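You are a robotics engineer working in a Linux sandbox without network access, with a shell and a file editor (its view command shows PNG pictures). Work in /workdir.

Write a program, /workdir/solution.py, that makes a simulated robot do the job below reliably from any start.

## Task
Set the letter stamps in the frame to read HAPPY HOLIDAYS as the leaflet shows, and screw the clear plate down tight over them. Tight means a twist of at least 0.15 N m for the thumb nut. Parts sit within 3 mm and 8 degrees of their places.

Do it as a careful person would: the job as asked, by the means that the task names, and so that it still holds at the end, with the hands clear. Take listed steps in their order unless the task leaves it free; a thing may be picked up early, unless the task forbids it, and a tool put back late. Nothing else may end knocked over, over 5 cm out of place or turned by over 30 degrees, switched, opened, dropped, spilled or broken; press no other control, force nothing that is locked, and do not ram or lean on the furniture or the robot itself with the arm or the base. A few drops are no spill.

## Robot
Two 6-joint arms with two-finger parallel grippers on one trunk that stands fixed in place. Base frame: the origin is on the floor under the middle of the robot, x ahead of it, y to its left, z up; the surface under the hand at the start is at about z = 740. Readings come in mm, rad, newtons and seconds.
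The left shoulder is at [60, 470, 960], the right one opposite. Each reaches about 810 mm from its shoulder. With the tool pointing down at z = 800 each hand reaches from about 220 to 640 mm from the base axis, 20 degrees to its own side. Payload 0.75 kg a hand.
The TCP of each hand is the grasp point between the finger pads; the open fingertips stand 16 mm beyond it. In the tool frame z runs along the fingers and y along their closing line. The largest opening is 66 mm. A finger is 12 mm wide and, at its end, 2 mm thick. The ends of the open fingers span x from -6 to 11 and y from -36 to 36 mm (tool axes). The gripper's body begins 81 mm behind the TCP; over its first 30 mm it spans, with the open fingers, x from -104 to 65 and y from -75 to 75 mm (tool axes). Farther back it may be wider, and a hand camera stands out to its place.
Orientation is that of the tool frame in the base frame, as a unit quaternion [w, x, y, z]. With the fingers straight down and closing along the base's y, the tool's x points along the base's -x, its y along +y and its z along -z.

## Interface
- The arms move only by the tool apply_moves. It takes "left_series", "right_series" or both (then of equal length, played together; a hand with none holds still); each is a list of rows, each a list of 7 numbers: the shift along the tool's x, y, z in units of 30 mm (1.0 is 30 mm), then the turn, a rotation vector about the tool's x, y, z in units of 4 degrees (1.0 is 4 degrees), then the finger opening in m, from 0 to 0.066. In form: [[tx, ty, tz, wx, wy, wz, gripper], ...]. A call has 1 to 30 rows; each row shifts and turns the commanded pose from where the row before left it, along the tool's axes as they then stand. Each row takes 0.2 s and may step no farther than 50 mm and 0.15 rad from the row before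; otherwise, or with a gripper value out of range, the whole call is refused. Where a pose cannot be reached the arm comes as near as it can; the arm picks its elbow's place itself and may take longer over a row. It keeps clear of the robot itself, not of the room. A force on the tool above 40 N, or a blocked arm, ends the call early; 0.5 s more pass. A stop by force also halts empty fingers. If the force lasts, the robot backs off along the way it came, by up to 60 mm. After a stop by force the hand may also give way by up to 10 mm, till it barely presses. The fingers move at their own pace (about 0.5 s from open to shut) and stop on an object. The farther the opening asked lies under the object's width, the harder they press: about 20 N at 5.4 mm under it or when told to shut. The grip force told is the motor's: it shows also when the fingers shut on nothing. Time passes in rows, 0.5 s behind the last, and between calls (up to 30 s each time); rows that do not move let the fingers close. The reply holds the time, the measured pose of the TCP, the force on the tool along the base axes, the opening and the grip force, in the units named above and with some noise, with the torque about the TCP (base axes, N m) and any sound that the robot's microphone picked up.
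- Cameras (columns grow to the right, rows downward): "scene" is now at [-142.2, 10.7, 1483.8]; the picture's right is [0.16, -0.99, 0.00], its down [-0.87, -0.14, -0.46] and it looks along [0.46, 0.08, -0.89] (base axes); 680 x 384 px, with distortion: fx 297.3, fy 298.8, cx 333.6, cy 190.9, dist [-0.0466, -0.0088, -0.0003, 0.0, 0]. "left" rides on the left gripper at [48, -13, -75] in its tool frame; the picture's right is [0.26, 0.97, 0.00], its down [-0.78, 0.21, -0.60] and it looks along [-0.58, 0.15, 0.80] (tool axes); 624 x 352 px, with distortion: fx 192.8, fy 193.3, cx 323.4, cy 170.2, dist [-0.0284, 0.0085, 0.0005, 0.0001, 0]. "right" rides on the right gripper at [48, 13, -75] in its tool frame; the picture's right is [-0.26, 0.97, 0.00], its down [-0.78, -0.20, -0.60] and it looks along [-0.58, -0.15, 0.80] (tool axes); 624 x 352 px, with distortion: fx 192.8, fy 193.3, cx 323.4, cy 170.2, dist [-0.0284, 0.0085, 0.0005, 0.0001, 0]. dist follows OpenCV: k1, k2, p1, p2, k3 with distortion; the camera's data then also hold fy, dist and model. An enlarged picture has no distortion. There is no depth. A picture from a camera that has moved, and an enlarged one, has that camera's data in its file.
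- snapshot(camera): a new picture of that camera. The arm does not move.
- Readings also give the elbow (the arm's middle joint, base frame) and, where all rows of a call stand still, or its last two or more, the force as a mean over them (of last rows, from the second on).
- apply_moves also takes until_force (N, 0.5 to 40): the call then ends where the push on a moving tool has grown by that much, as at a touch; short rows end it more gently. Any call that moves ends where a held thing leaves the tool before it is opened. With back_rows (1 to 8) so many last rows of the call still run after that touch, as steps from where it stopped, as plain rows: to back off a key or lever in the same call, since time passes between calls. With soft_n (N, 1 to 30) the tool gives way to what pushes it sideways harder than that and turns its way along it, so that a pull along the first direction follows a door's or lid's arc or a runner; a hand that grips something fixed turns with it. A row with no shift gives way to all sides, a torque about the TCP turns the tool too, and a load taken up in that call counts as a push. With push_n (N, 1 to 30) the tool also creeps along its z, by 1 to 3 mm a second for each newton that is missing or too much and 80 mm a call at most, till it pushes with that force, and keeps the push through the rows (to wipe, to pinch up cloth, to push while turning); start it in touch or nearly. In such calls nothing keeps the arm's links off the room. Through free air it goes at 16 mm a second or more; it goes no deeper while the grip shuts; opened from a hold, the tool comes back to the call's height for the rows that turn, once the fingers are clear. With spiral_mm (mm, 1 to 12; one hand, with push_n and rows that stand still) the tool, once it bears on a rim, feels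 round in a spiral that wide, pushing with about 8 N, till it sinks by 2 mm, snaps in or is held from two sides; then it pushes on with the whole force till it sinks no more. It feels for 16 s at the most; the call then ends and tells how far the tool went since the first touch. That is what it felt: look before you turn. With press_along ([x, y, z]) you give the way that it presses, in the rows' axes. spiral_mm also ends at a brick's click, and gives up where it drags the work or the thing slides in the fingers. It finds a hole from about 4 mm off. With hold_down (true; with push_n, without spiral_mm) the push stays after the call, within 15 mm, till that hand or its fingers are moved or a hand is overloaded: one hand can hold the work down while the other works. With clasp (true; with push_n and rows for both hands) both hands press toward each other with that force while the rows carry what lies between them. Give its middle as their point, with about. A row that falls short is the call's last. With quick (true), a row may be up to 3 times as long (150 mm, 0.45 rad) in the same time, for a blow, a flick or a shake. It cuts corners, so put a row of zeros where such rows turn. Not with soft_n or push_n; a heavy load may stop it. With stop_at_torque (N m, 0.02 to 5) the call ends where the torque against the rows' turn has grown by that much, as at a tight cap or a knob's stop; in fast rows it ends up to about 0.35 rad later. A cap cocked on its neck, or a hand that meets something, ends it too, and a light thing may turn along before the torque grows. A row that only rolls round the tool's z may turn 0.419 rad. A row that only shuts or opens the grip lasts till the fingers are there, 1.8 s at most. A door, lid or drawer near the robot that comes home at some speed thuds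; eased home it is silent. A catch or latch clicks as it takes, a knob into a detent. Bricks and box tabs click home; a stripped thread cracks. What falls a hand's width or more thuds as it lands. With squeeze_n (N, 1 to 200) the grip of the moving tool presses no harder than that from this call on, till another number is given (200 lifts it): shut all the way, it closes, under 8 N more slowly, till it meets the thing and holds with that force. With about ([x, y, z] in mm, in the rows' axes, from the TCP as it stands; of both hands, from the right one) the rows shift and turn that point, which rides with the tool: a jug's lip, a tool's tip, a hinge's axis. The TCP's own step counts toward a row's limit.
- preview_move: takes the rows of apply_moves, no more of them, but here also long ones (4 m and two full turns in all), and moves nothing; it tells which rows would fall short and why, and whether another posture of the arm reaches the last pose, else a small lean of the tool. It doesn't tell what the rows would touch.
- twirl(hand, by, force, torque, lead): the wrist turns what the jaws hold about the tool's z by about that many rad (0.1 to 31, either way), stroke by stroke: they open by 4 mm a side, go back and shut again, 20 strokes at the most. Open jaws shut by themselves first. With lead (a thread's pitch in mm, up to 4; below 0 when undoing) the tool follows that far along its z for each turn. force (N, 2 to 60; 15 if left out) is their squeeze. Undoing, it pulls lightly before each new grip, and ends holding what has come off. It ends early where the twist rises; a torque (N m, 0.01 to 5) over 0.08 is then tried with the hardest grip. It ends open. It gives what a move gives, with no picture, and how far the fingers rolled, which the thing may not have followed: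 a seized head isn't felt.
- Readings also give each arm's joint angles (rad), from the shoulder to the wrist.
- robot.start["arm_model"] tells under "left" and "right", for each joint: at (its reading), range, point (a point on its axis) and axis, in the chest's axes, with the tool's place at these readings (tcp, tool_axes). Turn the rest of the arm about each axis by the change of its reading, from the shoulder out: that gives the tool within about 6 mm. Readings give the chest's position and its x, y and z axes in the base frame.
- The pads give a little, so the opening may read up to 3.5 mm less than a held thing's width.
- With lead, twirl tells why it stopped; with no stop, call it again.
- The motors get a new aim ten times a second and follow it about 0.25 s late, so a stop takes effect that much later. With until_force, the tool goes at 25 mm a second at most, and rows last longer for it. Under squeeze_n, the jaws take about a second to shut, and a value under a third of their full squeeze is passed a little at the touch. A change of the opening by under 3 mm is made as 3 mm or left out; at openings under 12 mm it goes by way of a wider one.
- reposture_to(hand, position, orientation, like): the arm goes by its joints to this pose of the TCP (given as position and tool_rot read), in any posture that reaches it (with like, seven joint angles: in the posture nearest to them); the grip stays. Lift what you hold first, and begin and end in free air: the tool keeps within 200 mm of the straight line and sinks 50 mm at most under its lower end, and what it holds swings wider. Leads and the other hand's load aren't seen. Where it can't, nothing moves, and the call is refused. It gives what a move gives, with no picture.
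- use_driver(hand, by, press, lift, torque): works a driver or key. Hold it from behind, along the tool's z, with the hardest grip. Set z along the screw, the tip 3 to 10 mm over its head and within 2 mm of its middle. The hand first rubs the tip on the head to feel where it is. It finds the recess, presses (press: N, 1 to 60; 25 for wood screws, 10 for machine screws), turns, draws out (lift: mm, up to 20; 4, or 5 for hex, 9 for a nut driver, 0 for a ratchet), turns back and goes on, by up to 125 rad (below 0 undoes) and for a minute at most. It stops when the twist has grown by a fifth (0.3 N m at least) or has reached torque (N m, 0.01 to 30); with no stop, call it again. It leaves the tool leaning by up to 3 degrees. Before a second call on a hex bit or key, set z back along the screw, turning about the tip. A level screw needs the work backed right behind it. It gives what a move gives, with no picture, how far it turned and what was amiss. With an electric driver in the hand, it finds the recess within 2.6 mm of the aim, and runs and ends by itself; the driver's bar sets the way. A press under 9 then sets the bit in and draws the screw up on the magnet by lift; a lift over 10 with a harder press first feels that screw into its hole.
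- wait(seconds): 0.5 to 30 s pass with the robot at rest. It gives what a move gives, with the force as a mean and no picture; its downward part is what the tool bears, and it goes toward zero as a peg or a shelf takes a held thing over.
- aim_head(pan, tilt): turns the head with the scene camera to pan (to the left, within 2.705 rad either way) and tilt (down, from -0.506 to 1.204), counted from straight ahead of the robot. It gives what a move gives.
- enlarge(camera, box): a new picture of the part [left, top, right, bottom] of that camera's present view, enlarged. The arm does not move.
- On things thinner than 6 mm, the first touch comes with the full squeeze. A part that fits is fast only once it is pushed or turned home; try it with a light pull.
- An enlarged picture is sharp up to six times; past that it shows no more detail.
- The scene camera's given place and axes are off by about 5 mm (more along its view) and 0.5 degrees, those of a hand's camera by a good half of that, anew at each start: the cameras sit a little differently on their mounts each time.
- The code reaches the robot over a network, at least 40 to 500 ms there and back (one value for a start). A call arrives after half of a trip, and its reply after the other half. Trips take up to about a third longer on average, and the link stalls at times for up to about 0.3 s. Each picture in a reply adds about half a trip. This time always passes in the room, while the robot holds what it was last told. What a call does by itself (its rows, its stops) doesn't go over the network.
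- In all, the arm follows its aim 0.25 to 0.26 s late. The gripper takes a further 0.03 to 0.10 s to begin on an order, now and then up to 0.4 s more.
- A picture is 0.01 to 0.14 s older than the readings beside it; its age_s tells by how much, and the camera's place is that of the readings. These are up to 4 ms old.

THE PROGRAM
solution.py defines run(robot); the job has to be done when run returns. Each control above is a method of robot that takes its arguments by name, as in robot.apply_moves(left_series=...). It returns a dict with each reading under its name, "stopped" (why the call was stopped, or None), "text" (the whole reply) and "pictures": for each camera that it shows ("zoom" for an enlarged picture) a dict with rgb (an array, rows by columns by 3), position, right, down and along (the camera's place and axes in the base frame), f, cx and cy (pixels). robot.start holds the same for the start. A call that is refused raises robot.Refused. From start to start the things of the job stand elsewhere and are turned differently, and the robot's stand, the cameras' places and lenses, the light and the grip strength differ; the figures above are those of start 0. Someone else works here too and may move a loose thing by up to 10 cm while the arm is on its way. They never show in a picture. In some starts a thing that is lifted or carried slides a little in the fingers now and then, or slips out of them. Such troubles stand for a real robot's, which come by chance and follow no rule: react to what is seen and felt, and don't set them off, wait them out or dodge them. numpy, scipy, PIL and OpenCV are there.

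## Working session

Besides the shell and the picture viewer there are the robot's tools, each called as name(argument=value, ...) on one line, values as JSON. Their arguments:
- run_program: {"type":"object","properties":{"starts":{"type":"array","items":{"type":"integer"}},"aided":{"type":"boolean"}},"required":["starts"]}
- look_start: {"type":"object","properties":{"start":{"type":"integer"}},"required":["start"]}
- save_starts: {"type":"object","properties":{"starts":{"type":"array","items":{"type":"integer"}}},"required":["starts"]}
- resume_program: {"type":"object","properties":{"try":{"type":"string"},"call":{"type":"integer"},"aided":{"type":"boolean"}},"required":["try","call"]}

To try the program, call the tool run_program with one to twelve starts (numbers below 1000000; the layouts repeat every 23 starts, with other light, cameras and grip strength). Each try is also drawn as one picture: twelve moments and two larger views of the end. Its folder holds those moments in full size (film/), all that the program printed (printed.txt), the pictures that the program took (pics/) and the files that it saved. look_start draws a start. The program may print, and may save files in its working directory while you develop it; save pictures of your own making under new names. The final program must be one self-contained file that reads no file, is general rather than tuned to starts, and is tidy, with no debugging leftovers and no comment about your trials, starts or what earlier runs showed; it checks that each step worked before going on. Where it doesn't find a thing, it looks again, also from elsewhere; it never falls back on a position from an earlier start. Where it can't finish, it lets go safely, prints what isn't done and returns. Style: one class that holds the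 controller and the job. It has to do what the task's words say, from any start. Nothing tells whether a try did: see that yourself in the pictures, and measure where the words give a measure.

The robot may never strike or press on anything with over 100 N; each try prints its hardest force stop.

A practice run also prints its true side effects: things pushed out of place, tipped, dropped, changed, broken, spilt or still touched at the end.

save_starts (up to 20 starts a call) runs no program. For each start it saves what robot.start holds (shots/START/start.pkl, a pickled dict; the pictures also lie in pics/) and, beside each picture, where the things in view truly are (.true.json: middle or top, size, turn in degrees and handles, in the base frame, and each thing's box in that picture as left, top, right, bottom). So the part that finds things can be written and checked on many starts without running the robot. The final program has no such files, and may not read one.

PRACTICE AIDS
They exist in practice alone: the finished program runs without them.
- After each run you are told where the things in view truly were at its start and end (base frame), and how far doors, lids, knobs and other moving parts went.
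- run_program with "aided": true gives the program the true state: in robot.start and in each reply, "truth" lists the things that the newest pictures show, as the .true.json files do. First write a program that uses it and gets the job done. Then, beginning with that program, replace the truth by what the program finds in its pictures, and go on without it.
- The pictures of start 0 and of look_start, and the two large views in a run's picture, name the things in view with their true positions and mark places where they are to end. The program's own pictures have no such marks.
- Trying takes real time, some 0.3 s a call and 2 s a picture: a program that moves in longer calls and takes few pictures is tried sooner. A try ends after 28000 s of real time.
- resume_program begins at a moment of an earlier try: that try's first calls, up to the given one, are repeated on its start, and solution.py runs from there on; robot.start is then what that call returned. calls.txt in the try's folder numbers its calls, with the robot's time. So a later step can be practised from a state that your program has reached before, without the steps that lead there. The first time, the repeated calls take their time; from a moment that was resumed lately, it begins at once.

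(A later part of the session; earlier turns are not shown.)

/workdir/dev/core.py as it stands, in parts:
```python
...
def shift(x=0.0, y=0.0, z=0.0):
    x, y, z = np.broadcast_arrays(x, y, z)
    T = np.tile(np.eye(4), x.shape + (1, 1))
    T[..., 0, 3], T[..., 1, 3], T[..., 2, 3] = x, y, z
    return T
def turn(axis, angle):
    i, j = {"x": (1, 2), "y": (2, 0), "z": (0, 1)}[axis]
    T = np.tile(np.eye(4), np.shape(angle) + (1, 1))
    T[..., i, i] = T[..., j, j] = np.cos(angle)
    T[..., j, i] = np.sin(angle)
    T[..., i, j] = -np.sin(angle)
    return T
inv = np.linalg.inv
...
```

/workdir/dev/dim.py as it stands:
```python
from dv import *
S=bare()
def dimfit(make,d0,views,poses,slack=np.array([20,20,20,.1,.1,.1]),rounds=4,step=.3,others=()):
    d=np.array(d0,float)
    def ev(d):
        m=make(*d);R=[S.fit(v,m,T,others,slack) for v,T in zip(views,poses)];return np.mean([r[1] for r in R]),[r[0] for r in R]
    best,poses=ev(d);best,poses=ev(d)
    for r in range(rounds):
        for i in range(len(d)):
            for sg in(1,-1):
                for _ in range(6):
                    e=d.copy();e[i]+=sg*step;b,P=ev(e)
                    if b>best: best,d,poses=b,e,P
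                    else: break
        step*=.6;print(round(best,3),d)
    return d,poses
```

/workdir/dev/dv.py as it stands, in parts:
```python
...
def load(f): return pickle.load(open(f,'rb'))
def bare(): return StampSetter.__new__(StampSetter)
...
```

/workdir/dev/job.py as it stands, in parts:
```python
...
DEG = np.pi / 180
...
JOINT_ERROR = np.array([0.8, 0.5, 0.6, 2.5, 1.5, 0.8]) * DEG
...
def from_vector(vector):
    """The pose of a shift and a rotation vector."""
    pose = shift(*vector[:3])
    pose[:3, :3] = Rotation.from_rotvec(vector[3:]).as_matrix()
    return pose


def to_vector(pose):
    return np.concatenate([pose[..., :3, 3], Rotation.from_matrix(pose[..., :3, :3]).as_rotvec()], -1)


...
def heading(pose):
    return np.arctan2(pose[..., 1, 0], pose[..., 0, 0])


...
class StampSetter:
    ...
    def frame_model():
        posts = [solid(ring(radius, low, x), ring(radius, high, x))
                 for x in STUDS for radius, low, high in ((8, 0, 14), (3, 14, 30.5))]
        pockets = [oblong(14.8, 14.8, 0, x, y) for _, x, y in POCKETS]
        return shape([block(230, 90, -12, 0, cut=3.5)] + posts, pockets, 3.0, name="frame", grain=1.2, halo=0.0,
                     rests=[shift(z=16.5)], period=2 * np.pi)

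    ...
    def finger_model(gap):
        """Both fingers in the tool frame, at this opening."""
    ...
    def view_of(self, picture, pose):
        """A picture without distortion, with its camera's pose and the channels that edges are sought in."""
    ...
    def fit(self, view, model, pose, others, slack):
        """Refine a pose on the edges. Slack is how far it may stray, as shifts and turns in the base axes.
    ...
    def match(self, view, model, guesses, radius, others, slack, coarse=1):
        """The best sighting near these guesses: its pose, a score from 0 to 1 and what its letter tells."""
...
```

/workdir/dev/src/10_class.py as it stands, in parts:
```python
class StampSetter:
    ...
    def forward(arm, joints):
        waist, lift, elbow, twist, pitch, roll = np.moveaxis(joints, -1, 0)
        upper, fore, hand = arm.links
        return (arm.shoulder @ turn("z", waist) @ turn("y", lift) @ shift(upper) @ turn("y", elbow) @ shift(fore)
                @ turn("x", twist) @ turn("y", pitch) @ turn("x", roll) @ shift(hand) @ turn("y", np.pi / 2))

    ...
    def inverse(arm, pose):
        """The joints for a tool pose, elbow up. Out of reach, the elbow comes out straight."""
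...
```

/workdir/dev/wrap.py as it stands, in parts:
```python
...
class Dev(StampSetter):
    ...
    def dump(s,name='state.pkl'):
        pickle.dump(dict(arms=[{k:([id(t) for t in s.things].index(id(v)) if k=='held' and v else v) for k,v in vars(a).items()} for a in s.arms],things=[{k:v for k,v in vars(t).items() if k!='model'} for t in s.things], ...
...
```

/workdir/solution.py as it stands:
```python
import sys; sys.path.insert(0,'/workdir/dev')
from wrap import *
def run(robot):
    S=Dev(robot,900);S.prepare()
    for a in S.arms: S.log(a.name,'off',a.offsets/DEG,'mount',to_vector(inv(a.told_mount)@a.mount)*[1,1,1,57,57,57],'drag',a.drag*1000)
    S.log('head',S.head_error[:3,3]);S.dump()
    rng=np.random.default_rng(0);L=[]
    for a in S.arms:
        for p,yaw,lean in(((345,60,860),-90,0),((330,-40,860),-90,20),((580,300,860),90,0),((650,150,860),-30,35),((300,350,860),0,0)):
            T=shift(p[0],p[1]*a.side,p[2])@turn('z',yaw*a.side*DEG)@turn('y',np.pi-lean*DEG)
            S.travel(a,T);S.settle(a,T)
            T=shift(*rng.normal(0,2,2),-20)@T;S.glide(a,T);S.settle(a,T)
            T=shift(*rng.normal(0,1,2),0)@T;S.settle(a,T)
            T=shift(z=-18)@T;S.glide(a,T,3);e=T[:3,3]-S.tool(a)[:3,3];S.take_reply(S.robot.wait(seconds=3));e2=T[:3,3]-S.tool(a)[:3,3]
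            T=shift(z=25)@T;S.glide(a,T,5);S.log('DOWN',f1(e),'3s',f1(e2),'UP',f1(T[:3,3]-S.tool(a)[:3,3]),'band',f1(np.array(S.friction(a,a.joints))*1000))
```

```bash
cd /workdir && cut -c1-260 runs/014_start9/log.txt
```

```text
[4 3s]   m1 fingers 0.80 [421.2, 335.6, 1031.9] y180.0 t179.4 d [1.3, -3.4, 1.9] 0.1
[6 4s]   m2 fingers 0.75 [289.7, -5.7, 1029.6] y179.9 t178.8 d [-0.2, -3.2, -1.7] 0.1
[20 35s]   m3 frame 0.76 [487.6, 132.9, 751.8] y-110.8 t3.1 d [-6.7, 7.6, -4.7] 3.6
[22 40s]   m4 frame 0.82 [500.2, 135.0, 765.6] y-109.1 t2.8 d [5.9, 9.7, 9.1] 2.8
[24 46s]   m5 frame 0.80 [504.9, 133.0, 755.5] y-109.3 t3.3 d [10.6, 7.7, -1.0] 3.3
[26 50s]   m6 frame 0.72 [493.8, 128.4, 756.6] y-110.5 t3.1 d [-0.5, 3.1, 0.1] 3.5
[28 55s]   m7 frame 0.81 [480.7, 112.6, 752.9] y-112.2 t2.1 d [-13.6, -12.7, -3.6] 3.9
[30 60s]   m8 frame 0.83 [482.0, 126.5, 758.4] y-111.9 t2.2 d [-12.3, 1.1, 1.9] 3.7
[32 66s]   m9 frame 0.74 [490.8, 136.4, 753.3] y-109.9 t3.7 d [-3.5, 11.1, -3.2] 3.8
[37 84s]   m10 frame 0.85 [486.4, 113.3, 742.3] y-104.7 t5.2 d [-7.9, -12.1, -14.2] 6.8
[39 86s]   m11 frame 0.85 [489.2, 117.9, 747.1] y-104.9 t5.4 d [-5.1, -7.5, -9.4] 6.8
[41 90s]   m12 frame 0.79 [487.8, 119.7, 751.0] y-104.3 t5.2 d [-6.5, -5.7, -5.5] 7.0
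[43 94s]   m13 frame 0.88 [502.4, 112.3, 753.6] y-106.3 t5.3 d [8.1, -13.1, -2.9] 5.9
[45 97s]   m14 frame 0.89 [494.9, 124.3, 760.0] y-104.7 t4.7 d [0.6, -1.0, 3.5] 6.4
[47 100s]   m15 frame 0.85 [497.6, 124.8, 766.5] y-105.7 t5.0 d [3.3, -0.5, 10.0] 6.0
[49 103s]   m16 frame 0.83 [500.2, 127.1, 770.7] y-105.4 t4.8 d [5.9, 1.7, 14.2] 6.0
[59 114s] SURVEY rack None; tray [557.7, -139.1, 744.4] y-87.9 t0.2; leaflet [711.9, 121.3, 747.6] y-92.1 t0.1; clear plate [588.1, -138.2, 774.3] y92.1 t0.0; stamp H [366.8, 517.4, 763.0] y-156.6 t0.0; stamp A [469.6, 563.4, 763.0] y-86.6 t0.0; stamp P [391.0
[59 114s]   overview m17
[59 114s] left off [ 0.31  0.09 -0.06 -1.08 -2.77 -0.71] mount [ 3.01 -1.35  1.3   0.04  0.31  0.24] drag [[ 1.11  2.62 -3.71  5.25  3.23  4.35]
 [ 3.03 -4.86 -9.42 -8.62  0.5  -2.19]]
[59 114s] right off [-2.2   0.18 -0.21  4.57 -0.45  1.11] mount [ 2.77 -0.33 -1.89 -0.47  0.15  0.11] drag [[ -0.75  -2.11 -11.91   3.12   4.17   4.8 ]
 [ -1.16   2.47  -9.85  -3.14   0.9   -6.23]]
[59 114s] head [ 9.29 -7.43  3.02]
[65 137s]   settle 4 True [0.8, 0.2, -0.0] -> [-0.3, -0.3, 0.1] 0.30
[68 142s]   settle 2 True [-0.4, 0.3, -1.1] -> [-0.4, 0.2, 0.1] 0.32
[68 142s]   settle 0 True [0.2, 0.3, 0.1] -> [0.2, 0.3, 0.1] 0.32
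[71 150s] DOWN [0.7, 0.0, -0.3] 3s [0.2, 0.4, -0.3] UP [0.5, -0.3, 4.6] band [[-1.8, -44.4, -12.1, -1.3, -3.1, 0.3], [5.0, -3.7, -1.1, -0.1, 4.0, 3.3]]
[77 158s]   settle 5 True [1.7, -0.9, 1.7] -> [0.2, 0.2, -0.1] 0.10
[79 162s]   settle 1 True [-0.7, 0.5, -1.4] -> [-0.1, 0.4, -0.1] 0.10
[83 167s]   settle 4 True [1.2, 1.4, -0.1] -> [-0.2, -0.3, 0.6] 0.37
[86 176s] DOWN [1.7, -0.5, 1.3] 3s [1.4, 0.2, 0.1] UP [-1.4, 0.7, 0.4] band [[-1.9, -51.1, -9.8, -5.0, -2.7, 0.2], [3.5, -6.5, 1.2, -0.6, 5.3, 4.7]]
[89 188s]   settle 1 True [2.3, 0.7, 3.3] -> [-0.2, -0.2, -0.5] 0.09
[91 191s]   settle 1 True [-0.6, 0.9, -0.3] -> [0.3, 0.3, -0.5] 0.32
[97 199s]   settle 6 False [-0.3, 0.3, -0.5] -> [-0.1, -0.6, -0.0] 0.24
[100 208s] DOWN [-0.5, -0.3, -1.6] 3s [-1.1, -0.0, -2.4] UP [1.3, -0.3, 0.5] band [[-1.7, -45.3, -19.2, -5.0, -1.5, 0.1], [3.4, -5.5, -6.5, 2.9, 12.3, 4.7]]
[105 218s]   settle 4 True [-0.7, -0.5, -0.7] -> [-0.2, -0.4, -0.0] 0.21
[110 226s]   settle 4 True [-1.8, 0.7, -1.2] -> [0.2, 0.0, 1.1] 0.19
[116 234s]   settle 6 False [-1.0, -0.7, 1.1] -> [0.4, 0.1, 0.9] 0.43
[119 242s] DOWN [0.3, 0.3, -1.4] 3s [-0.4, 0.5, -2.4] UP [-0.2, 0.4, -0.6] band [[-1.3, -53.0, -15.3, -2.2, -6.3, -3.3], [2.4, -7.3, -2.3, 2.8, 15.8, 3.2]]
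[122 249s]   settle 2 True [-0.9, 1.1, -0.7] -> [-0.2, 0.2, 0.1] 0.36
[124 252s]   settle 1 True [-2.2, 1.6, -0.3] -> [-0.2, 0.2, -0.2] 0.32
[128 258s]   settle 4 True [0.2, 1.3, -0.2] -> [-0.2, 0.3, -0.3] 0.10
[131 266s] DOWN [-2.0, 0.7, -1.1] 3s [-1.7, 0.4, -1.0] UP [0.6, -0.8, 0.3] band [[2.4, -28.8, -16.1, -2.9, 0.9, -2.6], [5.4, -5.2, 2.9, -0.5, 13.8, 9.3]]
[140 290s]   settle 6 False [-0.8, 0.7, 1.2] -> [0.8, 0.5, 1.2] 0.23
[143 295s]   settle 2 True [2.9, 0.2, 2.7] -> [0.4, 0.2, 0.7] 0.11
[145 298s]   settle 2 True [-0.3, 0.5, 0.7] -> [0.2, 0.1, 0.3] 0.26
[148 306s] DOWN [0.5, 0.6, 0.8] 3s [-0.1, 0.0, 0.1] UP [-0.3, -0.9, -1.5] band [[-5.5, -44.9, -20.2, -2.0, 4.7, -3.2], [-0.1, -0.6, -7.8, 4.5, 6.7, -1.4]]
[155 316s]   settle 6 False [1.3, 1.5, 1.3] -> [-0.9, 0.2, 0.1] 0.40
[162 326s]   settle 6 False [1.4, 1.0, 0.0] -> [-0.6, 0.1, -0.6] 0.22
[168 334s]   settle 6 False [-1.3, -0.8, -0.6] -> [0.1, -0.5, 1.2] 0.22
[171 342s] DOWN [-0.4, 0.2, 0.2] 3s [-0.7, 0.0, 0.2] UP [-0.3, 0.2, -0.4] band [[-6.6, -49.3, -20.2, -0.5, -3.4, -5.0], [-0.1, -4.0, -5.4, 6.7, 6.5, 0.5]]
[179 361s]   settle 6 False [-0.2, 1.6, -2.5] -> [-0.4, -1.0, 0.5] 0.32
[180 363s]   settle 0 True [0.2, -0.3, -0.3] -> [0.2, -0.3, -0.3] 0.25
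[186 371s]   settle 6 False [-0.8, -0.5, -0.3] -> [-0.5, 0.2, 1.1] 0.59
[189 380s] DOWN [-0.7, 0.1, 1.3] 3s [-0.3, 0.2, 0.8] UP [-0.3, 0.3, 0.4] band [[-3.6, -44.9, -26.9, 0.2, -1.8, -5.6], [1.5, -2.2, -15.5, 6.7, 18.0, 1.4]]
[192 387s]   settle 2 True [-0.3, 0.6, -1.9] -> [0.3, -0.3, -0.0] 0.22
[198 396s]   settle 5 True [-0.9, -0.5, -1.2] -> [-0.1, -0.2, -0.9] 0.40
[198 396s]   settle 0 True [0.1, 0.2, -0.9] -> [0.1, 0.2, -0.9] 0.40
[201 405s] DOWN [1.5, 0.6, 2.9] 3s [1.3, 0.8, 2.0] UP [0.2, 0.2, -0.3] band [[-3.9, -44.6, -34.3, 1.6, 6.5, 2.2], [0.8, 2.1, -17.0, 1.7, 11.8, 4.9]]
[208 418s]   settle 6 False [-3.9, -0.8, -3.3] -> [-3.3, -1.8, -2.5] 0.24
[211 422s]   settle 2 True [0.9, 0.8, 0.3] -> [-0.1, 0.2, 0.5] 0.12
[217 430s]   settle 6 False [0.7, 1.7, 0.5] -> [-0.2, -0.4, -0.6] 0.03
[220 439s] DOWN [0.5, 0.5, -0.0] 3s [0.1, 0.5, -0.1] UP [-0.8, 0.2, 0.5] band [[-1.5, -24.7, -21.7, 4.4, 3.1, -2.3], [2.0, 4.4, -6.1, 4.2, 7.4, 1.2]]
```

```bash
cd /workdir && ls -la --time-style=full-iso runs/014_start9 | head -20; ls --time-style=full-iso -l runs/014_start9/ov/1.jpg runs/014_start9/ov/3.jpg runs/014_start9/ov/16.jpg runs/014_start9/ov/17.jpg; tail -3 runs/014_start9/calls.txt | cut -c1-200; cat dev/f1.py dev/f2.py; cat dev/o3.py dev/o4.py; ls runs/011_start9
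```

```text
total 1220
drwxr-xr-x  5 agent agent    4096 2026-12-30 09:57:32.429103602 +0000 .
drwxr-xr-x 30 agent agent    4096 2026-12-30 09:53:13.041092661 +0000 ..
-rw-r--r--  1 agent agent    4918 1970-01-01 00:00:00.000000000 +0000 calls.txt
drwxr-xr-x  2 agent agent    4096 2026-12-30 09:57:32.333103598 +0000 film
-rw-r--r--  1 agent agent 1196782 1970-01-01 00:00:00.000000000 +0000 film.png
-rw-r--r--  1 agent agent    6244 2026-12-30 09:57:23.313103217 +0000 log.txt
drwxr-xr-x  2 agent agent    4096 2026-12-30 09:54:34.337096090 +0000 ov
drwxr-xr-x  2 agent agent    4096 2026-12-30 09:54:28.617265348 +0000 pics
-rw-r--r--  1 agent agent       0 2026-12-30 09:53:13.393968044 +0000 printed.txt
-rw-r--r--  1 agent agent    1047 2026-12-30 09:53:13.049924058 +0000 solution.py
-rw-r--r--  1 agent agent    7038 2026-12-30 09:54:34.348308657 +0000 state.pkl
-rw-r--r-- 1 agent agent  50788 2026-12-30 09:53:17.006459858 +0000 runs/014_start9/ov/1.jpg
-rw-r--r-- 1 agent agent  58666 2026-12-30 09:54:18.978716564 +0000 runs/014_start9/ov/16.jpg
-rw-r--r-- 1 agent agent 384313 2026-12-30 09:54:34.341096091 +0000 runs/014_start9/ov/17.jpg
-rw-r--r-- 1 agent agent  50659 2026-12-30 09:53:39.351096320 +0000 runs/014_start9/ov/3.jpg
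218 432.8 s apply_moves
219 436.5 s wait
220 438.7 s apply_moves
import sys; sys.path.insert(0,'dev')
from core import *
import cv2
np.set_printoptions(precision=1,suppress=True,linewidth=200)
W=330;H=260
img=np.full((H*3,W*6,3),255,np.uint8)
def lever(q,h):
    S=SH[h];out=[]
    # gravity levers of a point mass in the hand about each joint
    p=lambda q:(fk(S,q)@[0,0,-110,1])[2]
    return np.array([(p(q+np.eye(6)[j]*1e-4)-p(q))/1e-4 for j in range(6)])
for row,s in enumerate((4,7,9)):
    L_=pickle.load(open(f'runs/011_start{s}/log.pkl','rb'))['log']
    for a,b in zip(L_,L_[1:]):
        if a['h']!=b['h']: continue
        dq=b['q']-a['q'];d=(b['qc']-b['q'])*1000;lv=lever(b['q'],b['h'])
        for j in range(6):
            if abs(dq[j])<.004: continue
            x=[b['q'][0]*150,(-lv[1]-400)*.6,(-lv[2]-300),lv[3]*2,lv[4]*2,b['q'][5]*50][j]
            col=((255,0,0) if b['h']=='left' else (0,0,255))
            cv2.circle(img,(int(W*j+W/2+x),int(H*row+H/2-d[j]*2.5)),3,col,-1 if b['n']<=4 else 1)
    for j in range(6):
        for v in range(-40,41,10): cv2.line(img,(W*j,int(H*row+H/2-v*2.5)),(W*j+W-10,int(H*row+H/2-v*2.5)),(200,200,200) if v else (0,0,0),1)
    # creep
    cr=[(b['q']-a['q'])*1000 for a,b in zip(L_,L_[1:]) if a['h']==b['h'] and np.allclose(a['qc'],b['qc'])]
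    print(s,'creep',np.abs(cr).mean(0),np.abs(cr).max(0))
    sm=[(b['q']-a['q'])/(b['qc']-a['qc']) for a,b in zip(L_,L_[1:]) if a['h']==b['h'] and np.allclose(abs(a['qc']-b['qc']),.002)]
    print(' 2mrad step gain',np.mean(sm,0),np.std(sm,0))
cv2.imwrite('view/a.png',img)
import sys; sys.path.insert(0,'dev')
from core import *
np.set_printoptions(precision=2,suppress=True,linewidth=200)
for s in (4,9):
  L_=pickle.load(open(f'runs/011_start{s}/log.pkl','rb'))['log']
  for h,sg in(('left',[-1,1,1,-1,1,-1]),('right',[1]*6)):
    R_=[a for a in L_ if a['h']==h]
    Q=np.array([np.array(a['r'][h+'_joint angles'])[[0,1,3,4,5,6]]*sg for a in R_]);Qi=np.array([a['q'] for a in R_])
    off=np.mean(Qi-Q,0);print(s,h,'off',off.round(4).tolist(),'sd',np.std(Qi-Q,0)*1000)
    off=np.array([0,-1.375,-.1958,0,0,0])
    T=fk(SH[h],Q+off);e=T[:,:3,3]-[a['r'][h+'_position'] for a in R_];print('  pos',e.mean(0),e.std(0), np.diff(e,axis=0).std(0)/1.41)
from dim import *
def nut(r,ch,low,rb,rh,ch2):
    return shape([solid(ring(r-ch2,low-9,corners=12),ring(r,low-9+ch2,corners=12),ring(r,5-ch,corners=12),ring(r-ch,5,corners=12),crease=.8),solid(ring(rb,-9,corners=12),ring(rb,low-9,corners=12))],[ring(rh,5,corners=12)],1.2,grain=.6,halo=1.)
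V=[S.view_of(load(f'/workdir/runs/{f}.pkl')['pic']) for f in('009_start7/N0','009_start7/N1','006_start9/Rzz0','006_start9/Rzz1')]
d=[13,1,4,8,3.2,.3];m=nut(*d);P=[]
for v in V:
    l=np.log(v.rgb+8.);k=(l[...,:2].mean(2)-l[...,2])>.6;ys,xs=np.nonzero(k);c=S.cast(v,np.array([np.median(xs),np.median(ys)]),750)
    r=[x for z in(-8,0,8) for x in S.search(v,m,[shift(*S.cast(v,S.project(v,c)[0],750+z))@turn('z',a*DEG) for a in range(0,30,5)],8,[])[:2]]
    T,s=max((S.fit([v],m,T,[],np.array([20,20,20,.1,.1,.1])) for _,T in r),key=lambda x:x[1]);P.append(T);print(s,T[:3,3])
d,P=dimfit(nut,d,V,P);m=nut(*d);ims=[draw(S,v,[(m,T)],sc=2,crop=460) for v,T in zip(V,P)]
def plate(l,w,b,th,hole,L,Wd,top):
    return shape([block(l,w,th-18,top-18,bevel=b)],[oblong(L,Wd,th-18,cut=3.5),ring(hole,th-18,100),ring(hole,th-18,-100)],3,grain=1.2,halo=1.)
V=[S.view_of(load(f'/workdir/runs/009_start7/{f}.pkl')['pic']) for f in('K0','K1','K2','K3','K4')]
d=[90,16,1.5,5,4,226,66,27];m=plate(*d);P=[]
for v in V:
    r=S.search(v,m,[shift(563,-192,778+z)@turn('z',a*DEG) for a in range(-102,-93,2) for z in(-6,0,6)],20,[])[:5]
    T,s=max((S.fit([v],m,T,[],np.array([20,20,20,.05,.05,.05])) for _,T in r),key=lambda x:x[1]);P.append(T);print(s,T[:3,3])
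d,P=dimfit(plate,d,V,P,step=.6);m=plate(*d);grid(ims,4,'/tmp/1.png');grid([draw(S,v,[(m,T)]) for v,T in zip(V[:3],P)],3,'/tmp/2.png');grid([cv2.imread('/tmp/1.png'),cv2.imread('/tmp/2.png')],1)
from dim import *
V=[];LP=[]
for s in (0,4,6,9): v,*r=fixed_view(S,s);print(r);V.append(v);LP.append(load(f'/workdir/dev/lay{s}.pkl'))
def rack(l,w,h,l2,w2,h2): return shape([block(l,w,-h,0), block(l2,w2,-h2,-h)],[oblong(15,15,0,x,y) for x in(-72,-24,24,72) for y in(-50,0,50)],5.,grain=2.,halo=0.)
def tray(l,w,t,rw,rl,rh,rx,ry,b,bh,bx,by): return shape([block(l,w,-t,0),block(b,b,0,bh,bx,by)]+[block(rw,rl,0,rh,x,ry) for x in(-rx,rx)],[oblong(15,15,bh,bx,by)],5.,grain=2.,halo=0.)
def leaf(w,pw,ph,py,sp,ln):
    lean=turn('x',ln*DEG);return shape([solid(apply(lean,block(w,297,-3,0,y=148.5).points))],[apply(lean,oblong(pw,ph,0,x*sp,py)) for x in(-1.5,-.5,.5,1.5)],6.,grain=2.5,halo=0.)
sl=np.array([10,10,1,.002,.002,.2])
w=sys.argv[1]
if w=='a':
    dimfit(rack,[196,156,17,202,162,23],V,[p[1] for p in LP],sl,3,1.);dimfit(leaf,[424,100,125,72,100,57],V,[p[3] for p in LP],sl,3,1.5)
else: dimfit(tray,[218,159,6,10,90,12,65,33,30,17,-58,-54],V,[p[2] for p in LP],sl,3,1.)
calls.txt
film
film.png
log.pkl
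pics
printed.txt
solution.py
```

View /workdir/runs/014_start9/ov/17.jpg

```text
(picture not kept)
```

```bash
cd /workdir && ls runs/014_start9/pics | head -70 | tr '\n' ' '; cat runs/014_start9/pics/$(ls runs/014_start9/pics | grep json | sed -n 8p); cat dev/core.py dev/e1.py dev/e2.py dev/f2.py; cat runs/011_start9/solution.py
```

```text
000_left.json 000_left.png 000_right.json 000_right.png 000_scene.json 000_scene.png 002_scene.json 002_scene.png 004_zoom.json 004_zoom.png 006_zoom.json 006_zoom.png 012_zoom.json 012_zoom.png 013_zoom.json 013_zoom.png 014_zoom.json 014_zoom.png 015_zoom.json 015_zoom.png 016_zoom.json 016_zoom.png 017_zoom.json 017_zoom.png 019_zoom.json 019_zoom.png 020_zoom.json 020_zoom.png 024_zoom.json 024_zoom.png 027_zoom.json 027_zoom.png 030_zoom.json 030_zoom.png 032_zoom.json 032_zoom.png 035_zoom.json 035_zoom.png 038_zoom.json 038_zoom.png 041_zoom.json 041_zoom.png 048_zoom.json 048_zoom.png 050_zoom.json 050_zoom.png 053_zoom.json 053_zoom.png 055_zoom.json 055_zoom.png 058_zoom.json 058_zoom.png 060_zoom.json 060_zoom.png 063_zoom.json 063_zoom.png 067_zoom.json 067_zoom.png 068_zoom.json 068_zoom.png 069_zoom.json 069_zoom.png 070_zoom.json 070_zoom.png 071_zoom.json 071_zoom.png 072_zoom.json 072_zoom.png 073_zoom.json 073_zoom.png {"position": [-129.3, 0.1, 1497.2], "right": [0.0011, -1.0, 0.0], "down": [-0.7835, -0.0009, -0.6214], "along": [0.6214, 0.0007, -0.7835], "f": 1503.5, "cx": 1101.3, "cy": 435.7, "age_s": 0.018}import numpy as np, pickle
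from types import SimpleNamespace as Bag
from scipy.spatial.transform import Rotation
np.set_printoptions(precision=2,suppress=True,linewidth=200)
def shift(x=0.0, y=0.0, z=0.0):
    x, y, z = np.broadcast_arrays(x, y, z)
    T = np.tile(np.eye(4), x.shape + (1, 1))
    T[..., 0, 3], T[..., 1, 3], T[..., 2, 3] = x, y, z
    return T
def turn(axis, angle):
    i, j = {"x": (1, 2), "y": (2, 0), "z": (0, 1)}[axis]
    T = np.tile(np.eye(4), np.shape(angle) + (1, 1))
    T[..., i, i] = T[..., j, j] = np.cos(angle)
    T[..., j, i] = np.sin(angle)
    T[..., i, j] = -np.sin(angle)
    return T
inv = np.linalg.inv
def rotvec(T): return Rotation.from_matrix(T[..., :3, :3]).as_rotvec()
def screw(v):
    T = shift(*v[:3]); T[:3, :3] = Rotation.from_rotvec(v[3:]).as_matrix(); return T
L=(305.85,300.,199.8)
FL=turn('y',np.pi/2)
def fk(S,q):
    q=np.moveaxis(np.asarray(q,float),-1,0)
    return S@turn('z',q[0])@turn('y',q[1])@shift(L[0])@turn('y',q[2])@shift(L[1])@turn('x',q[3])@turn('y',q[4])@turn('x',q[5])@shift(L[2])@FL
def ik(S,T):
    T=inv(S)@T@FL.T
    w=T[...,:3,3]-L[2]*T[...,:3,0]
    d=np.linalg.norm(w,axis=-1)
    a0=np.arctan2(w[...,1],w[...,0])
    a2=np.arccos(np.clip((d*d-L[0]**2-L[1]**2)/(2*L[0]*L[1]),-1,1))
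    a1=-np.arcsin(w[...,2]/d)-np.arctan2(L[1]*np.sin(a2),L[0]+L[1]*np.cos(a2))
    M=turn('y',-a1-a2)@turn('z',-a0)@T
    return np.stack([a0,a1,a2,np.arctan2(M[...,1,0],-M[...,2,0]),np.arccos(np.clip(M[...,0,0],-1,1)),np.arctan2(M[...,0,1],M[...,0,2])],-1)
def read(r,h):
    T=shift(*r[h+'_position']);T[:3,:3]=Rotation.from_quat(np.roll(r[h+'_tool_rot'],-1)).as_matrix();return T
def down(p,yaw,lean=0): return shift(*p)@turn('z',np.radians(yaw))@turn('y',np.pi-np.radians(lean))
SH={'left':shift(60,470,960),'right':shift(60,-470,960)}
from dv import *
import core
S=bare();m=S.frame_model();print(len(m.points));out={};ims=[]
for s in (4,7,9):
    d=load(f'/workdir/runs/011_start{s}/log.pkl');T0=shift(*d['frame']['centre'][:2],756.5)@turn('z',d['frame']['yaw']*DEG);out[s]=[]
    t=time.time()
    for a in d['log']:
        if 'pic' not in a: continue
        v=S.view_of(a['pic'])
        r=S.search(v,m,[T0@turn('z',y*DEG) for y in range(-8,9,2)],35,[])
        T,sup=max((S.fit([v],m,p,[],np.array([30,30,30,.1,.1,.1])) for _,p in r[:2]),key=lambda x:x[1])
        T,sup=S.fit([v],m,T,[],np.array([30,30,30,.1,.1,.1]))
        out[s].append(dict(h=a['h'],q=a['q'],qc=a['qc'],rel=inv(v.pose)@T,tool=core.read(a['r'],a['h']),cam=v.pose,sup=sup,T0=T0))
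        if len(out[s])%8==1: print(s,a['h'],round(r[0][0],2),round(sup,2),T[:3,3]-T0[:3,3],to_vector(T@inv(T0))[3:]/DEG)
        if len(out[s])%20==3: ims.append(draw(S,v,[(m,T)]))
    print(time.time()-t,np.sort([o['sup'] for o in out[s]])[[0,1,2,5,20,39]])
pickle.dump(out,open('/workdir/dev/e1.pkl','wb'));grid(ims,3)
from dv import *
import core
D=load('/workdir/dev/e1.pkl')
def lever(q,h):
    S=core.SH[h];p=lambda q:(core.fk(S,q)@[-10,0,-110,1])[2]
    return np.array([(p(q+np.eye(6)[j]*1e-4)-p(q))/1e-4 for j in range(6)])
for s in D:
  for h in('left','right'):
    O=[o for o in D[s] if o['h']==h and o['sup']>.5];Q=np.array([o['q'] for o in O]);LV=np.array([lever(q,h) for q in Q]);rel=np.array([o['rel'] for o in O])
    DD=np.array([o['qc']-o['q'] for o in O])
    mount=np.array([inv(o['tool'])@o['cam'] for o in O]);sg=1 if h=='left' else -1
    m0=from_vector(to_vector(mount).mean(0));T0=O[0]['T0']
    def model(x,use):
        q=Q+x[:6]*.03
        if 's' in use: q=q-(LV-LV.mean(0))*x[15:21]*[0,1e-4,1e-4,2e-4,2e-4,2e-4]
        if 'b' in use: q=q-np.tanh(LV/8)*x[21:27]*.01*[0,0,0,1,1,1]
        if 'd' in use: q=q+DD*x[27:33]*.5
        if 'g' in use: q=q+(Q-Q.mean(0))*x[33:39]*.01
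        m=m0@from_vector(x[6:12]*[3,3,3,.005,.005,.005]) if 'm' not in use else from_vector(x[6:12]*[3,3,3,.04,.04,.04])@m0
        F=T0@shift(x[12]*.5,x[13]*.5,x[39]*.5)@turn('z',x[14]*.005)
        return core.fk(core.SH[h],q)@m,F
    def res(x,use):
        C,F=model(x,use);e=to_vector(inv(F@inv(rel)@inv(m0))@C@inv(m0))
        return np.r_[(e/[1.5,1.5,1.5,.005,.005,.005]).ravel(),x*.7]
    for use in('','m','ms','msb','msbd','msbg'):
        r=least_squares(res,np.zeros(40),args=(use,),loss='soft_l1');e=r.fun[:-40].reshape(-1,6)*[1.5,1.5,1.5,.286,.286,.286]
        x=r.x
        print(s,h,len(O),use.ljust(5),'rms',np.sqrt(np.median(e**2,0))*1.48,*(['off',x[:6]*.03/DEG,'mt',x[6:9]*3,x[9:12]*.04/DEG,'sag',x[16:21],'bl',x[24:27]*.01/DEG] if use=='msb' else []))
import sys; sys.path.insert(0,'dev')
from core import *
np.set_printoptions(precision=2,suppress=True,linewidth=200)
for s in (4,9):
  L_=pickle.load(open(f'runs/011_start{s}/log.pkl','rb'))['log']
  for h,sg in(('left',[-1,1,1,-1,1,-1]),('right',[1]*6)):
    R_=[a for a in L_ if a['h']==h]
    Q=np.array([np.array(a['r'][h+'_joint angles'])[[0,1,3,4,5,6]]*sg for a in R_]);Qi=np.array([a['q'] for a in R_])
    off=np.mean(Qi-Q,0);print(s,h,'off',off.round(4).tolist(),'sd',np.std(Qi-Q,0)*1000)
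    off=np.array([0,-1.375,-.1958,0,0,0])
    T=fk(SH[h],Q+off);e=T[:,:3,3]-[a['r'][h+'_position'] for a in R_];print('  pos',e.mean(0),e.std(0), np.diff(e,axis=0).std(0)/1.41)
import sys; sys.path.insert(0,'/workdir/dev')
from core import *
import faulthandler
def run(robot):
    faulthandler.dump_traceback_later(900,exit=True)
    rng=np.random.default_rng(int(abs(robot.start['left_position'][0]*10)))
    st=Bag(r=robot.start); cmd={h:read(st.r,h) for h in SH}; log=[]
    def go(h,q,slow=1,hold=0):
        q0=ik(SH[h],cmd[h])
        for n in range(slow,200):
            P=fk(SH[h],q0+(q-q0)*np.linspace(0,1,n+1)[:,None]);D=inv(P[:-1])@P[1:]
            if np.linalg.norm(D[:,:3,3],axis=1).max()<45 and np.linalg.norm(rotvec(D),axis=1).max()<.145: break
        rows=np.c_[D[:,:3,3]/30,np.degrees(rotvec(D))/4,np.full(n,.066)].tolist()+[[0,0,0,0,0,0,.066]]*hold
        for i in range(0,len(rows),30):
            st.r=robot.apply_moves(**{h+'_series':rows[i:i+30]})
            if st.r['stopped']: print('STOP',st.r['stopped'])
        cmd[h]=P[-1]
        log.append(dict(h=h,qc=q.copy(),q=ik(SH[h],read(st.r,h)),n=n,r={k:v for k,v in st.r.items() if k!='pictures'}))
    park={h:ik(SH[h],down([150,700*s,1030],45*s)) for h,s in(('left',1),('right',-1))}
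    fr=[t for t in robot.start['truth'] if 'frame' in t['name']][0]; C=np.array([*fr['centre'][:2],757])
    for h in SH: go(h,park[h])
    for h,s in(('left',1),('right',-1)):
        k=0
        for _ in range(3000):
            if k>=20: break
            p=np.array([rng.uniform(230,640),s*rng.uniform(-60,430),rng.uniform(885,910)])
            T=shift(*p)@turn('z',rng.uniform(-3.14,3.14))@turn('y',np.pi-np.radians(rng.uniform(-20,35)))
            q=ik(SH[h],T)
            cam=(T@[48,-13*s,-75,1])[:3];al=T[:3,:3]@[-.577,.152*s,.803];v=(C-cam)/np.linalg.norm(C-cam)
            if q[2]<.45 or q[1]>-.25 or abs(q[5])>2.9 or q[4]<.3 or q[4]>2.1 or abs(q[3])>1.5 or v@al<.85 or np.linalg.norm(C-cam)>420: continue
            path=fk(SH[h],np.linspace(ik(SH[h],cmd[h]),q,12))
            if path[:,2,3].min()<min(870,path[0,2,3]-1) or (path[:,0,3]>670).any(): continue
            k+=1;go(h,q)
            pic=robot.snapshot(camera=h)['pictures'][h]
            c=np.array([pic['right'],pic['down'],pic['along']])@(C-pic['position']);u=pic['f']*c[:2]/c[2]+[pic['cx'],pic['cy']]
            w=min(312,193*165/np.linalg.norm(c)*1.5);hh=w*352/624;u=np.clip(u,[w,hh],[624-w,352-hh])
            log[-1]['pic']=robot.enlarge(camera=h,box=[int(x) for x in(u[0]-w,u[1]-hh,u[0]+w,u[1]+hh)])['pictures']['zoom']
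            sg=rng.choice([-1,1],6);amp=np.array([.015,.05,.04,.03,.03,.03])
            q2=q+sg*amp*[1,.6,.8,1,1,1];go(h,q2,2)
            if k%4==0: go(h,q2,1,8)
            q3=q2-sg*amp*1.3;go(h,q3,2)
            q4=q3-sg*.002;go(h,q4)
        go(h,park[h])
    pickle.dump(dict(log=log,frame=fr,start={k:v for k,v in robot.start.items() if k!='pictures'}),open('log.pkl','wb'))
    print(robot.preview_move(left_series=[[0,0,0,0,0,0,.066]])['text'])
    T=down([300,400,1000],10);qq=np.roll(Rotation.from_matrix(T[:3,:3]).as_quat(),1).tolist()
    r=robot.reposture_to(hand='left',position=[300,400,1000],orientation=qq,like=st.r['left_joint angles']);print(r['text'][:300],st.r['time_s'])
    r=robot.apply_moves(left_series=[[0,0,0,0,0,0,.066]]);print(r['left_position'])
    r=robot.apply_moves(left_series=[[0,0,0,0,0,0,.066]]);print(r['left_position'])
```

```bash
cd /workdir/dev && cat > c2.py <<'E'
from dv import *
import core
def rv(f):
    rgb,pose,fo,c,name,guesses,radius,slack,others,gl,gr=load(f)
    v=bare().view_of(dict(rgb=rgb,f=fo,cx=c[0],cy=c[1]),pose);return v,guesses,radius,slack,(gl,gr)
S=bare();R='/workdir/runs/014_start9/'
st=load(R+'state.pkl');arms=[Bag(**a) for a in st['arms']];m=S.frame_model();looks=[]
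for i,a in enumerate(arms):
    v,g,r,sl,gap=rv(R+f'ov/{i+1}.pkl');s=S.match(v,S.finger_model(gap[i]),g,r,[],sl);a.mount=inv(s.pose)@v.pose
    for k in range(3+7*i,10+7*i):
        v,g,r,sl,gap=rv(R+f'ov/{k}.pkl');tool=v.pose@inv(a.mount);F=[Bag(model=S.finger_model(gap[i]),pose=tool)]
        s=S.match(v,m,g,r,F,sl);p,_=S.fit(v,m,s.pose,F,sl);looks.append((i,S.inverse(a,tool),inv(tool)@p))
pickle.dump((looks,arms),open('c2.pkl','wb'))
E
python3 c2.py; cat > c3.py <<'E'
from dv import *
S=bare();looks,arms=load('c2.pkl');T0=shift(494,119,756.5)@turn('z',-109*DEG)
def lever(a,q):
    p=lambda q:(S.forward(a,q)@[-10,0,-110,1])[2]
    return np.array([(p(q+np.eye(6)[j]*1e-4)-p(q))/1e-4 for j in range(6)])
LV=[lever(arms[i],q) for i,q,_ in looks]
print(np.array([q for _,q,_ in looks]));print(np.array(LV))
for prior,sag in((15,0),(.3,0),(15,1),(.3,1)):
    def unpack(x):
        skews = [shift(z=15) @ from_vector(np.r_[0, 0, 0, v * 0.005]) @ shift(z=-15) for v in x[12:18].reshape(2, 3)]
        return x[:12].reshape(2, 6) * JOINT_ERROR, skews, shift(*x[18:21] * [prior,prior, 0.5]) @ T0 @ turn("z", x[21] * DEG)
    def misses(x):
        o,sk,F=unpack(x)
        e=[to_vector(inv(F)@S.forward(arms[i],q+o[i]-sag*lv*x[22:28]*[0,3e-5,3e-5,1e-4,1e-4,0])@sk[i]@t) for (i,q,t),lv in zip(looks,LV)]
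        return np.r_[(e/np.repeat([.8,.003],3)).ravel(),x]
    r=least_squares(misses,np.zeros(28),loss='soft_l1');o,sk,F=unpack(r.x);e=r.fun[:-28].reshape(-1,6)*np.repeat([.8,.003/DEG],3)
    print(prior,sag,'cost',r.cost,'F',F[:3,3],heading(F)/DEG,'\n',o/DEG,r.x[12:18],'sag',r.x[22:],'\nrms',e.std(0))
    if sag==0: print(e)
E
python3 c3.py
```

```text
[[-0.58 -1.02  1.26 -0.18  1.04 -2.61]
 [-1.14 -0.52  0.64  0.58  1.63 -1.86]
 [-0.94 -1.31  1.96  0.71  0.51 -1.14]
 [-0.67 -0.6   0.77 -0.    1.4   0.04]
 [-0.37 -1.3   1.93 -0.75  0.56  1.25]
 [-0.2  -0.43  0.47 -0.58  1.72  1.85]
 [-0.75 -1.04  1.27  0.15  1.02  2.67]
 [ 0.71 -0.73  1.04  0.51  0.85 -0.95]
 [ 0.79 -0.43  0.67  0.44  0.87 -0.81]
 [ 0.88 -0.85  1.26  0.18  0.58 -0.29]
 [ 0.91 -0.49  0.4   0.05  1.32 -0.14]
 [ 1.04 -0.72  1.   -0.14  0.97  0.41]
 [ 1.13 -0.33  0.46 -0.49  1.03  0.95]
 [ 1.21 -0.63  0.85 -0.55  1.    1.09]]
[[   0.   -469.23 -309.62   -9.61  -17.35   -0.08]
 [   0.   -546.98 -281.45   56.99   17.47   -0.05]
 [   0.   -367.28 -289.5    26.56  -24.58   -0.01]
 [   0.   -557.94 -305.7    -0.53  -10.04    0.02]
 [   0.   -371.18 -288.03  -30.31  -18.92   -0.01]
 [   0.   -558.71 -280.79  -56.56   17.08    0.05]
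 [   0.   -466.87 -310.83    7.75  -18.76   -0.03]
 [   0.   -558.88 -331.47   36.32  -33.98   -0.07]
 [   0.   -617.63 -339.91   32.75  -40.43   -0.02]
 [   0.   -535.3  -333.72    9.19  -56.49   -0.01]
 [   0.   -607.86 -338.65    5.39  -40.01    0.01]
 [   0.   -556.25 -325.9   -12.86  -36.56   -0.01]
 [   0.   -629.32 -339.6   -41.62  -34.68    0.  ]
 [   0.   -577.64 -331.17  -44.53  -27.6     0.01]]
15 0 cost 36.29279008452336 F [503.6  117.91 757.19] -109.16929482293492 
 [[ 0.3   0.09 -0.06 -1.08 -2.77 -0.7 ]
 [-2.2   0.18 -0.2   4.57 -0.45  1.11]] [-1.04  0.11 -0.24 -0.43 -1.96  0.3 ] sag [0. 0. 0. 0. 0. 0.] 
rms [0.77 1.07 0.73 0.13 0.22 0.09]
[[-0.92 -2.15 -0.24  0.17  0.53  0.1 ]
 [-1.33  0.   -0.62 -0.06 -0.05 -0.15]
 [-0.02  0.82  0.94 -0.16  0.01 -0.11]
 [ 0.65  1.37 -0.53 -0.21  0.23  0.02]
 [ 0.02  0.63  1.67 -0.22  0.29  0.21]
 [ 1.77 -0.04  1.8   0.07  0.1   0.02]
 [ 0.62 -2.84 -0.29  0.22  0.52  0.1 ]
 [ 0.53 -0.26  0.13 -0.07 -0.07 -0.08]
 [ 0.23 -0.09 -0.07  0.04 -0.09 -0.01]
 [ 0.44  0.11  0.48  0.04 -0.06 -0.07]
 [-0.87 -0.33 -0.2   0.09  0.05  0.05]
 [-0.66 -0.34  0.09 -0.1   0.1  -0.02]
 [-0.06  0.68 -0.22  0.03 -0.12  0.04]
 [-0.35  0.14  0.26 -0.02 -0.18 -0.07]]
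0.3 0 cost 63.78097378981129 F [500.89 118.92 757.33] -109.15258408853502 
 [[ 0.23 -0.2   0.35 -1.1  -2.8  -0.77]
 [-1.96  0.03  0.04  4.57 -0.5   1.29]] [-1.05  0.25 -0.26 -0.1  -2.1   0.32] sag [0. 0. 0. 0. 0. 0.] 
rms [0.99 1.17 0.72 0.16 0.22 0.1 ]
[[-0.45 -1.49 -0.31  0.09  0.49  0.08]
 [-1.4   1.55 -0.13 -0.13 -0.05 -0.19]
 [-0.53  1.27  0.12 -0.3   0.   -0.14]
 [ 0.99  2.48 -0.04 -0.34  0.26  0.  ]
 [ 0.53  0.9   0.98 -0.38  0.28  0.21]
 [ 2.73  1.57  2.55 -0.05  0.12  0.  ]
 [ 0.7  -2.07 -0.42  0.16  0.51  0.08]
 [ 0.29 -0.28  0.05 -0.13 -0.09 -0.09]
 [-0.19 -0.18 -0.   -0.01 -0.11 -0.01]
 [ 0.5   0.16  0.35  0.   -0.07 -0.07]
 [-1.2  -0.2  -0.14  0.1   0.03  0.06]
 [-0.42 -0.09  0.04 -0.07  0.07  0.  ]
 [-0.35  0.64 -0.11  0.03 -0.13  0.08]
 [-0.19  0.26  0.26 -0.01 -0.19 -0.02]]
15 1 cost 34.77169473303811 F [503.49 117.77 756.96] -109.19496559075502 
 [[ 0.29  0.33  0.13 -1.06 -2.77 -0.7 ]
 [-2.2   0.43  0.05  4.57 -0.42  1.13]] [-0.98 -0.15 -0.24 -0.39 -2.31  0.31] sag [-0.   -0.23 -0.47  0.4   0.17  0.  ] 
rms [0.68 1.1  0.59 0.11 0.23 0.08]
0.3 1 cost 60.214004810203136 F [499.57 118.88 757.12] -109.21046034865974 
 [[ 0.13 -0.2   0.45 -1.04 -2.81 -0.81]
 [-1.86  0.05  0.14  4.54 -0.35  1.43]] [-1.17 -0.09 -0.26  0.02 -2.83  0.33] sag [-0.   -0.11  0.08  0.9  -0.32  0.  ] 
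rms [0.8  1.26 0.56 0.14 0.25 0.07]
```

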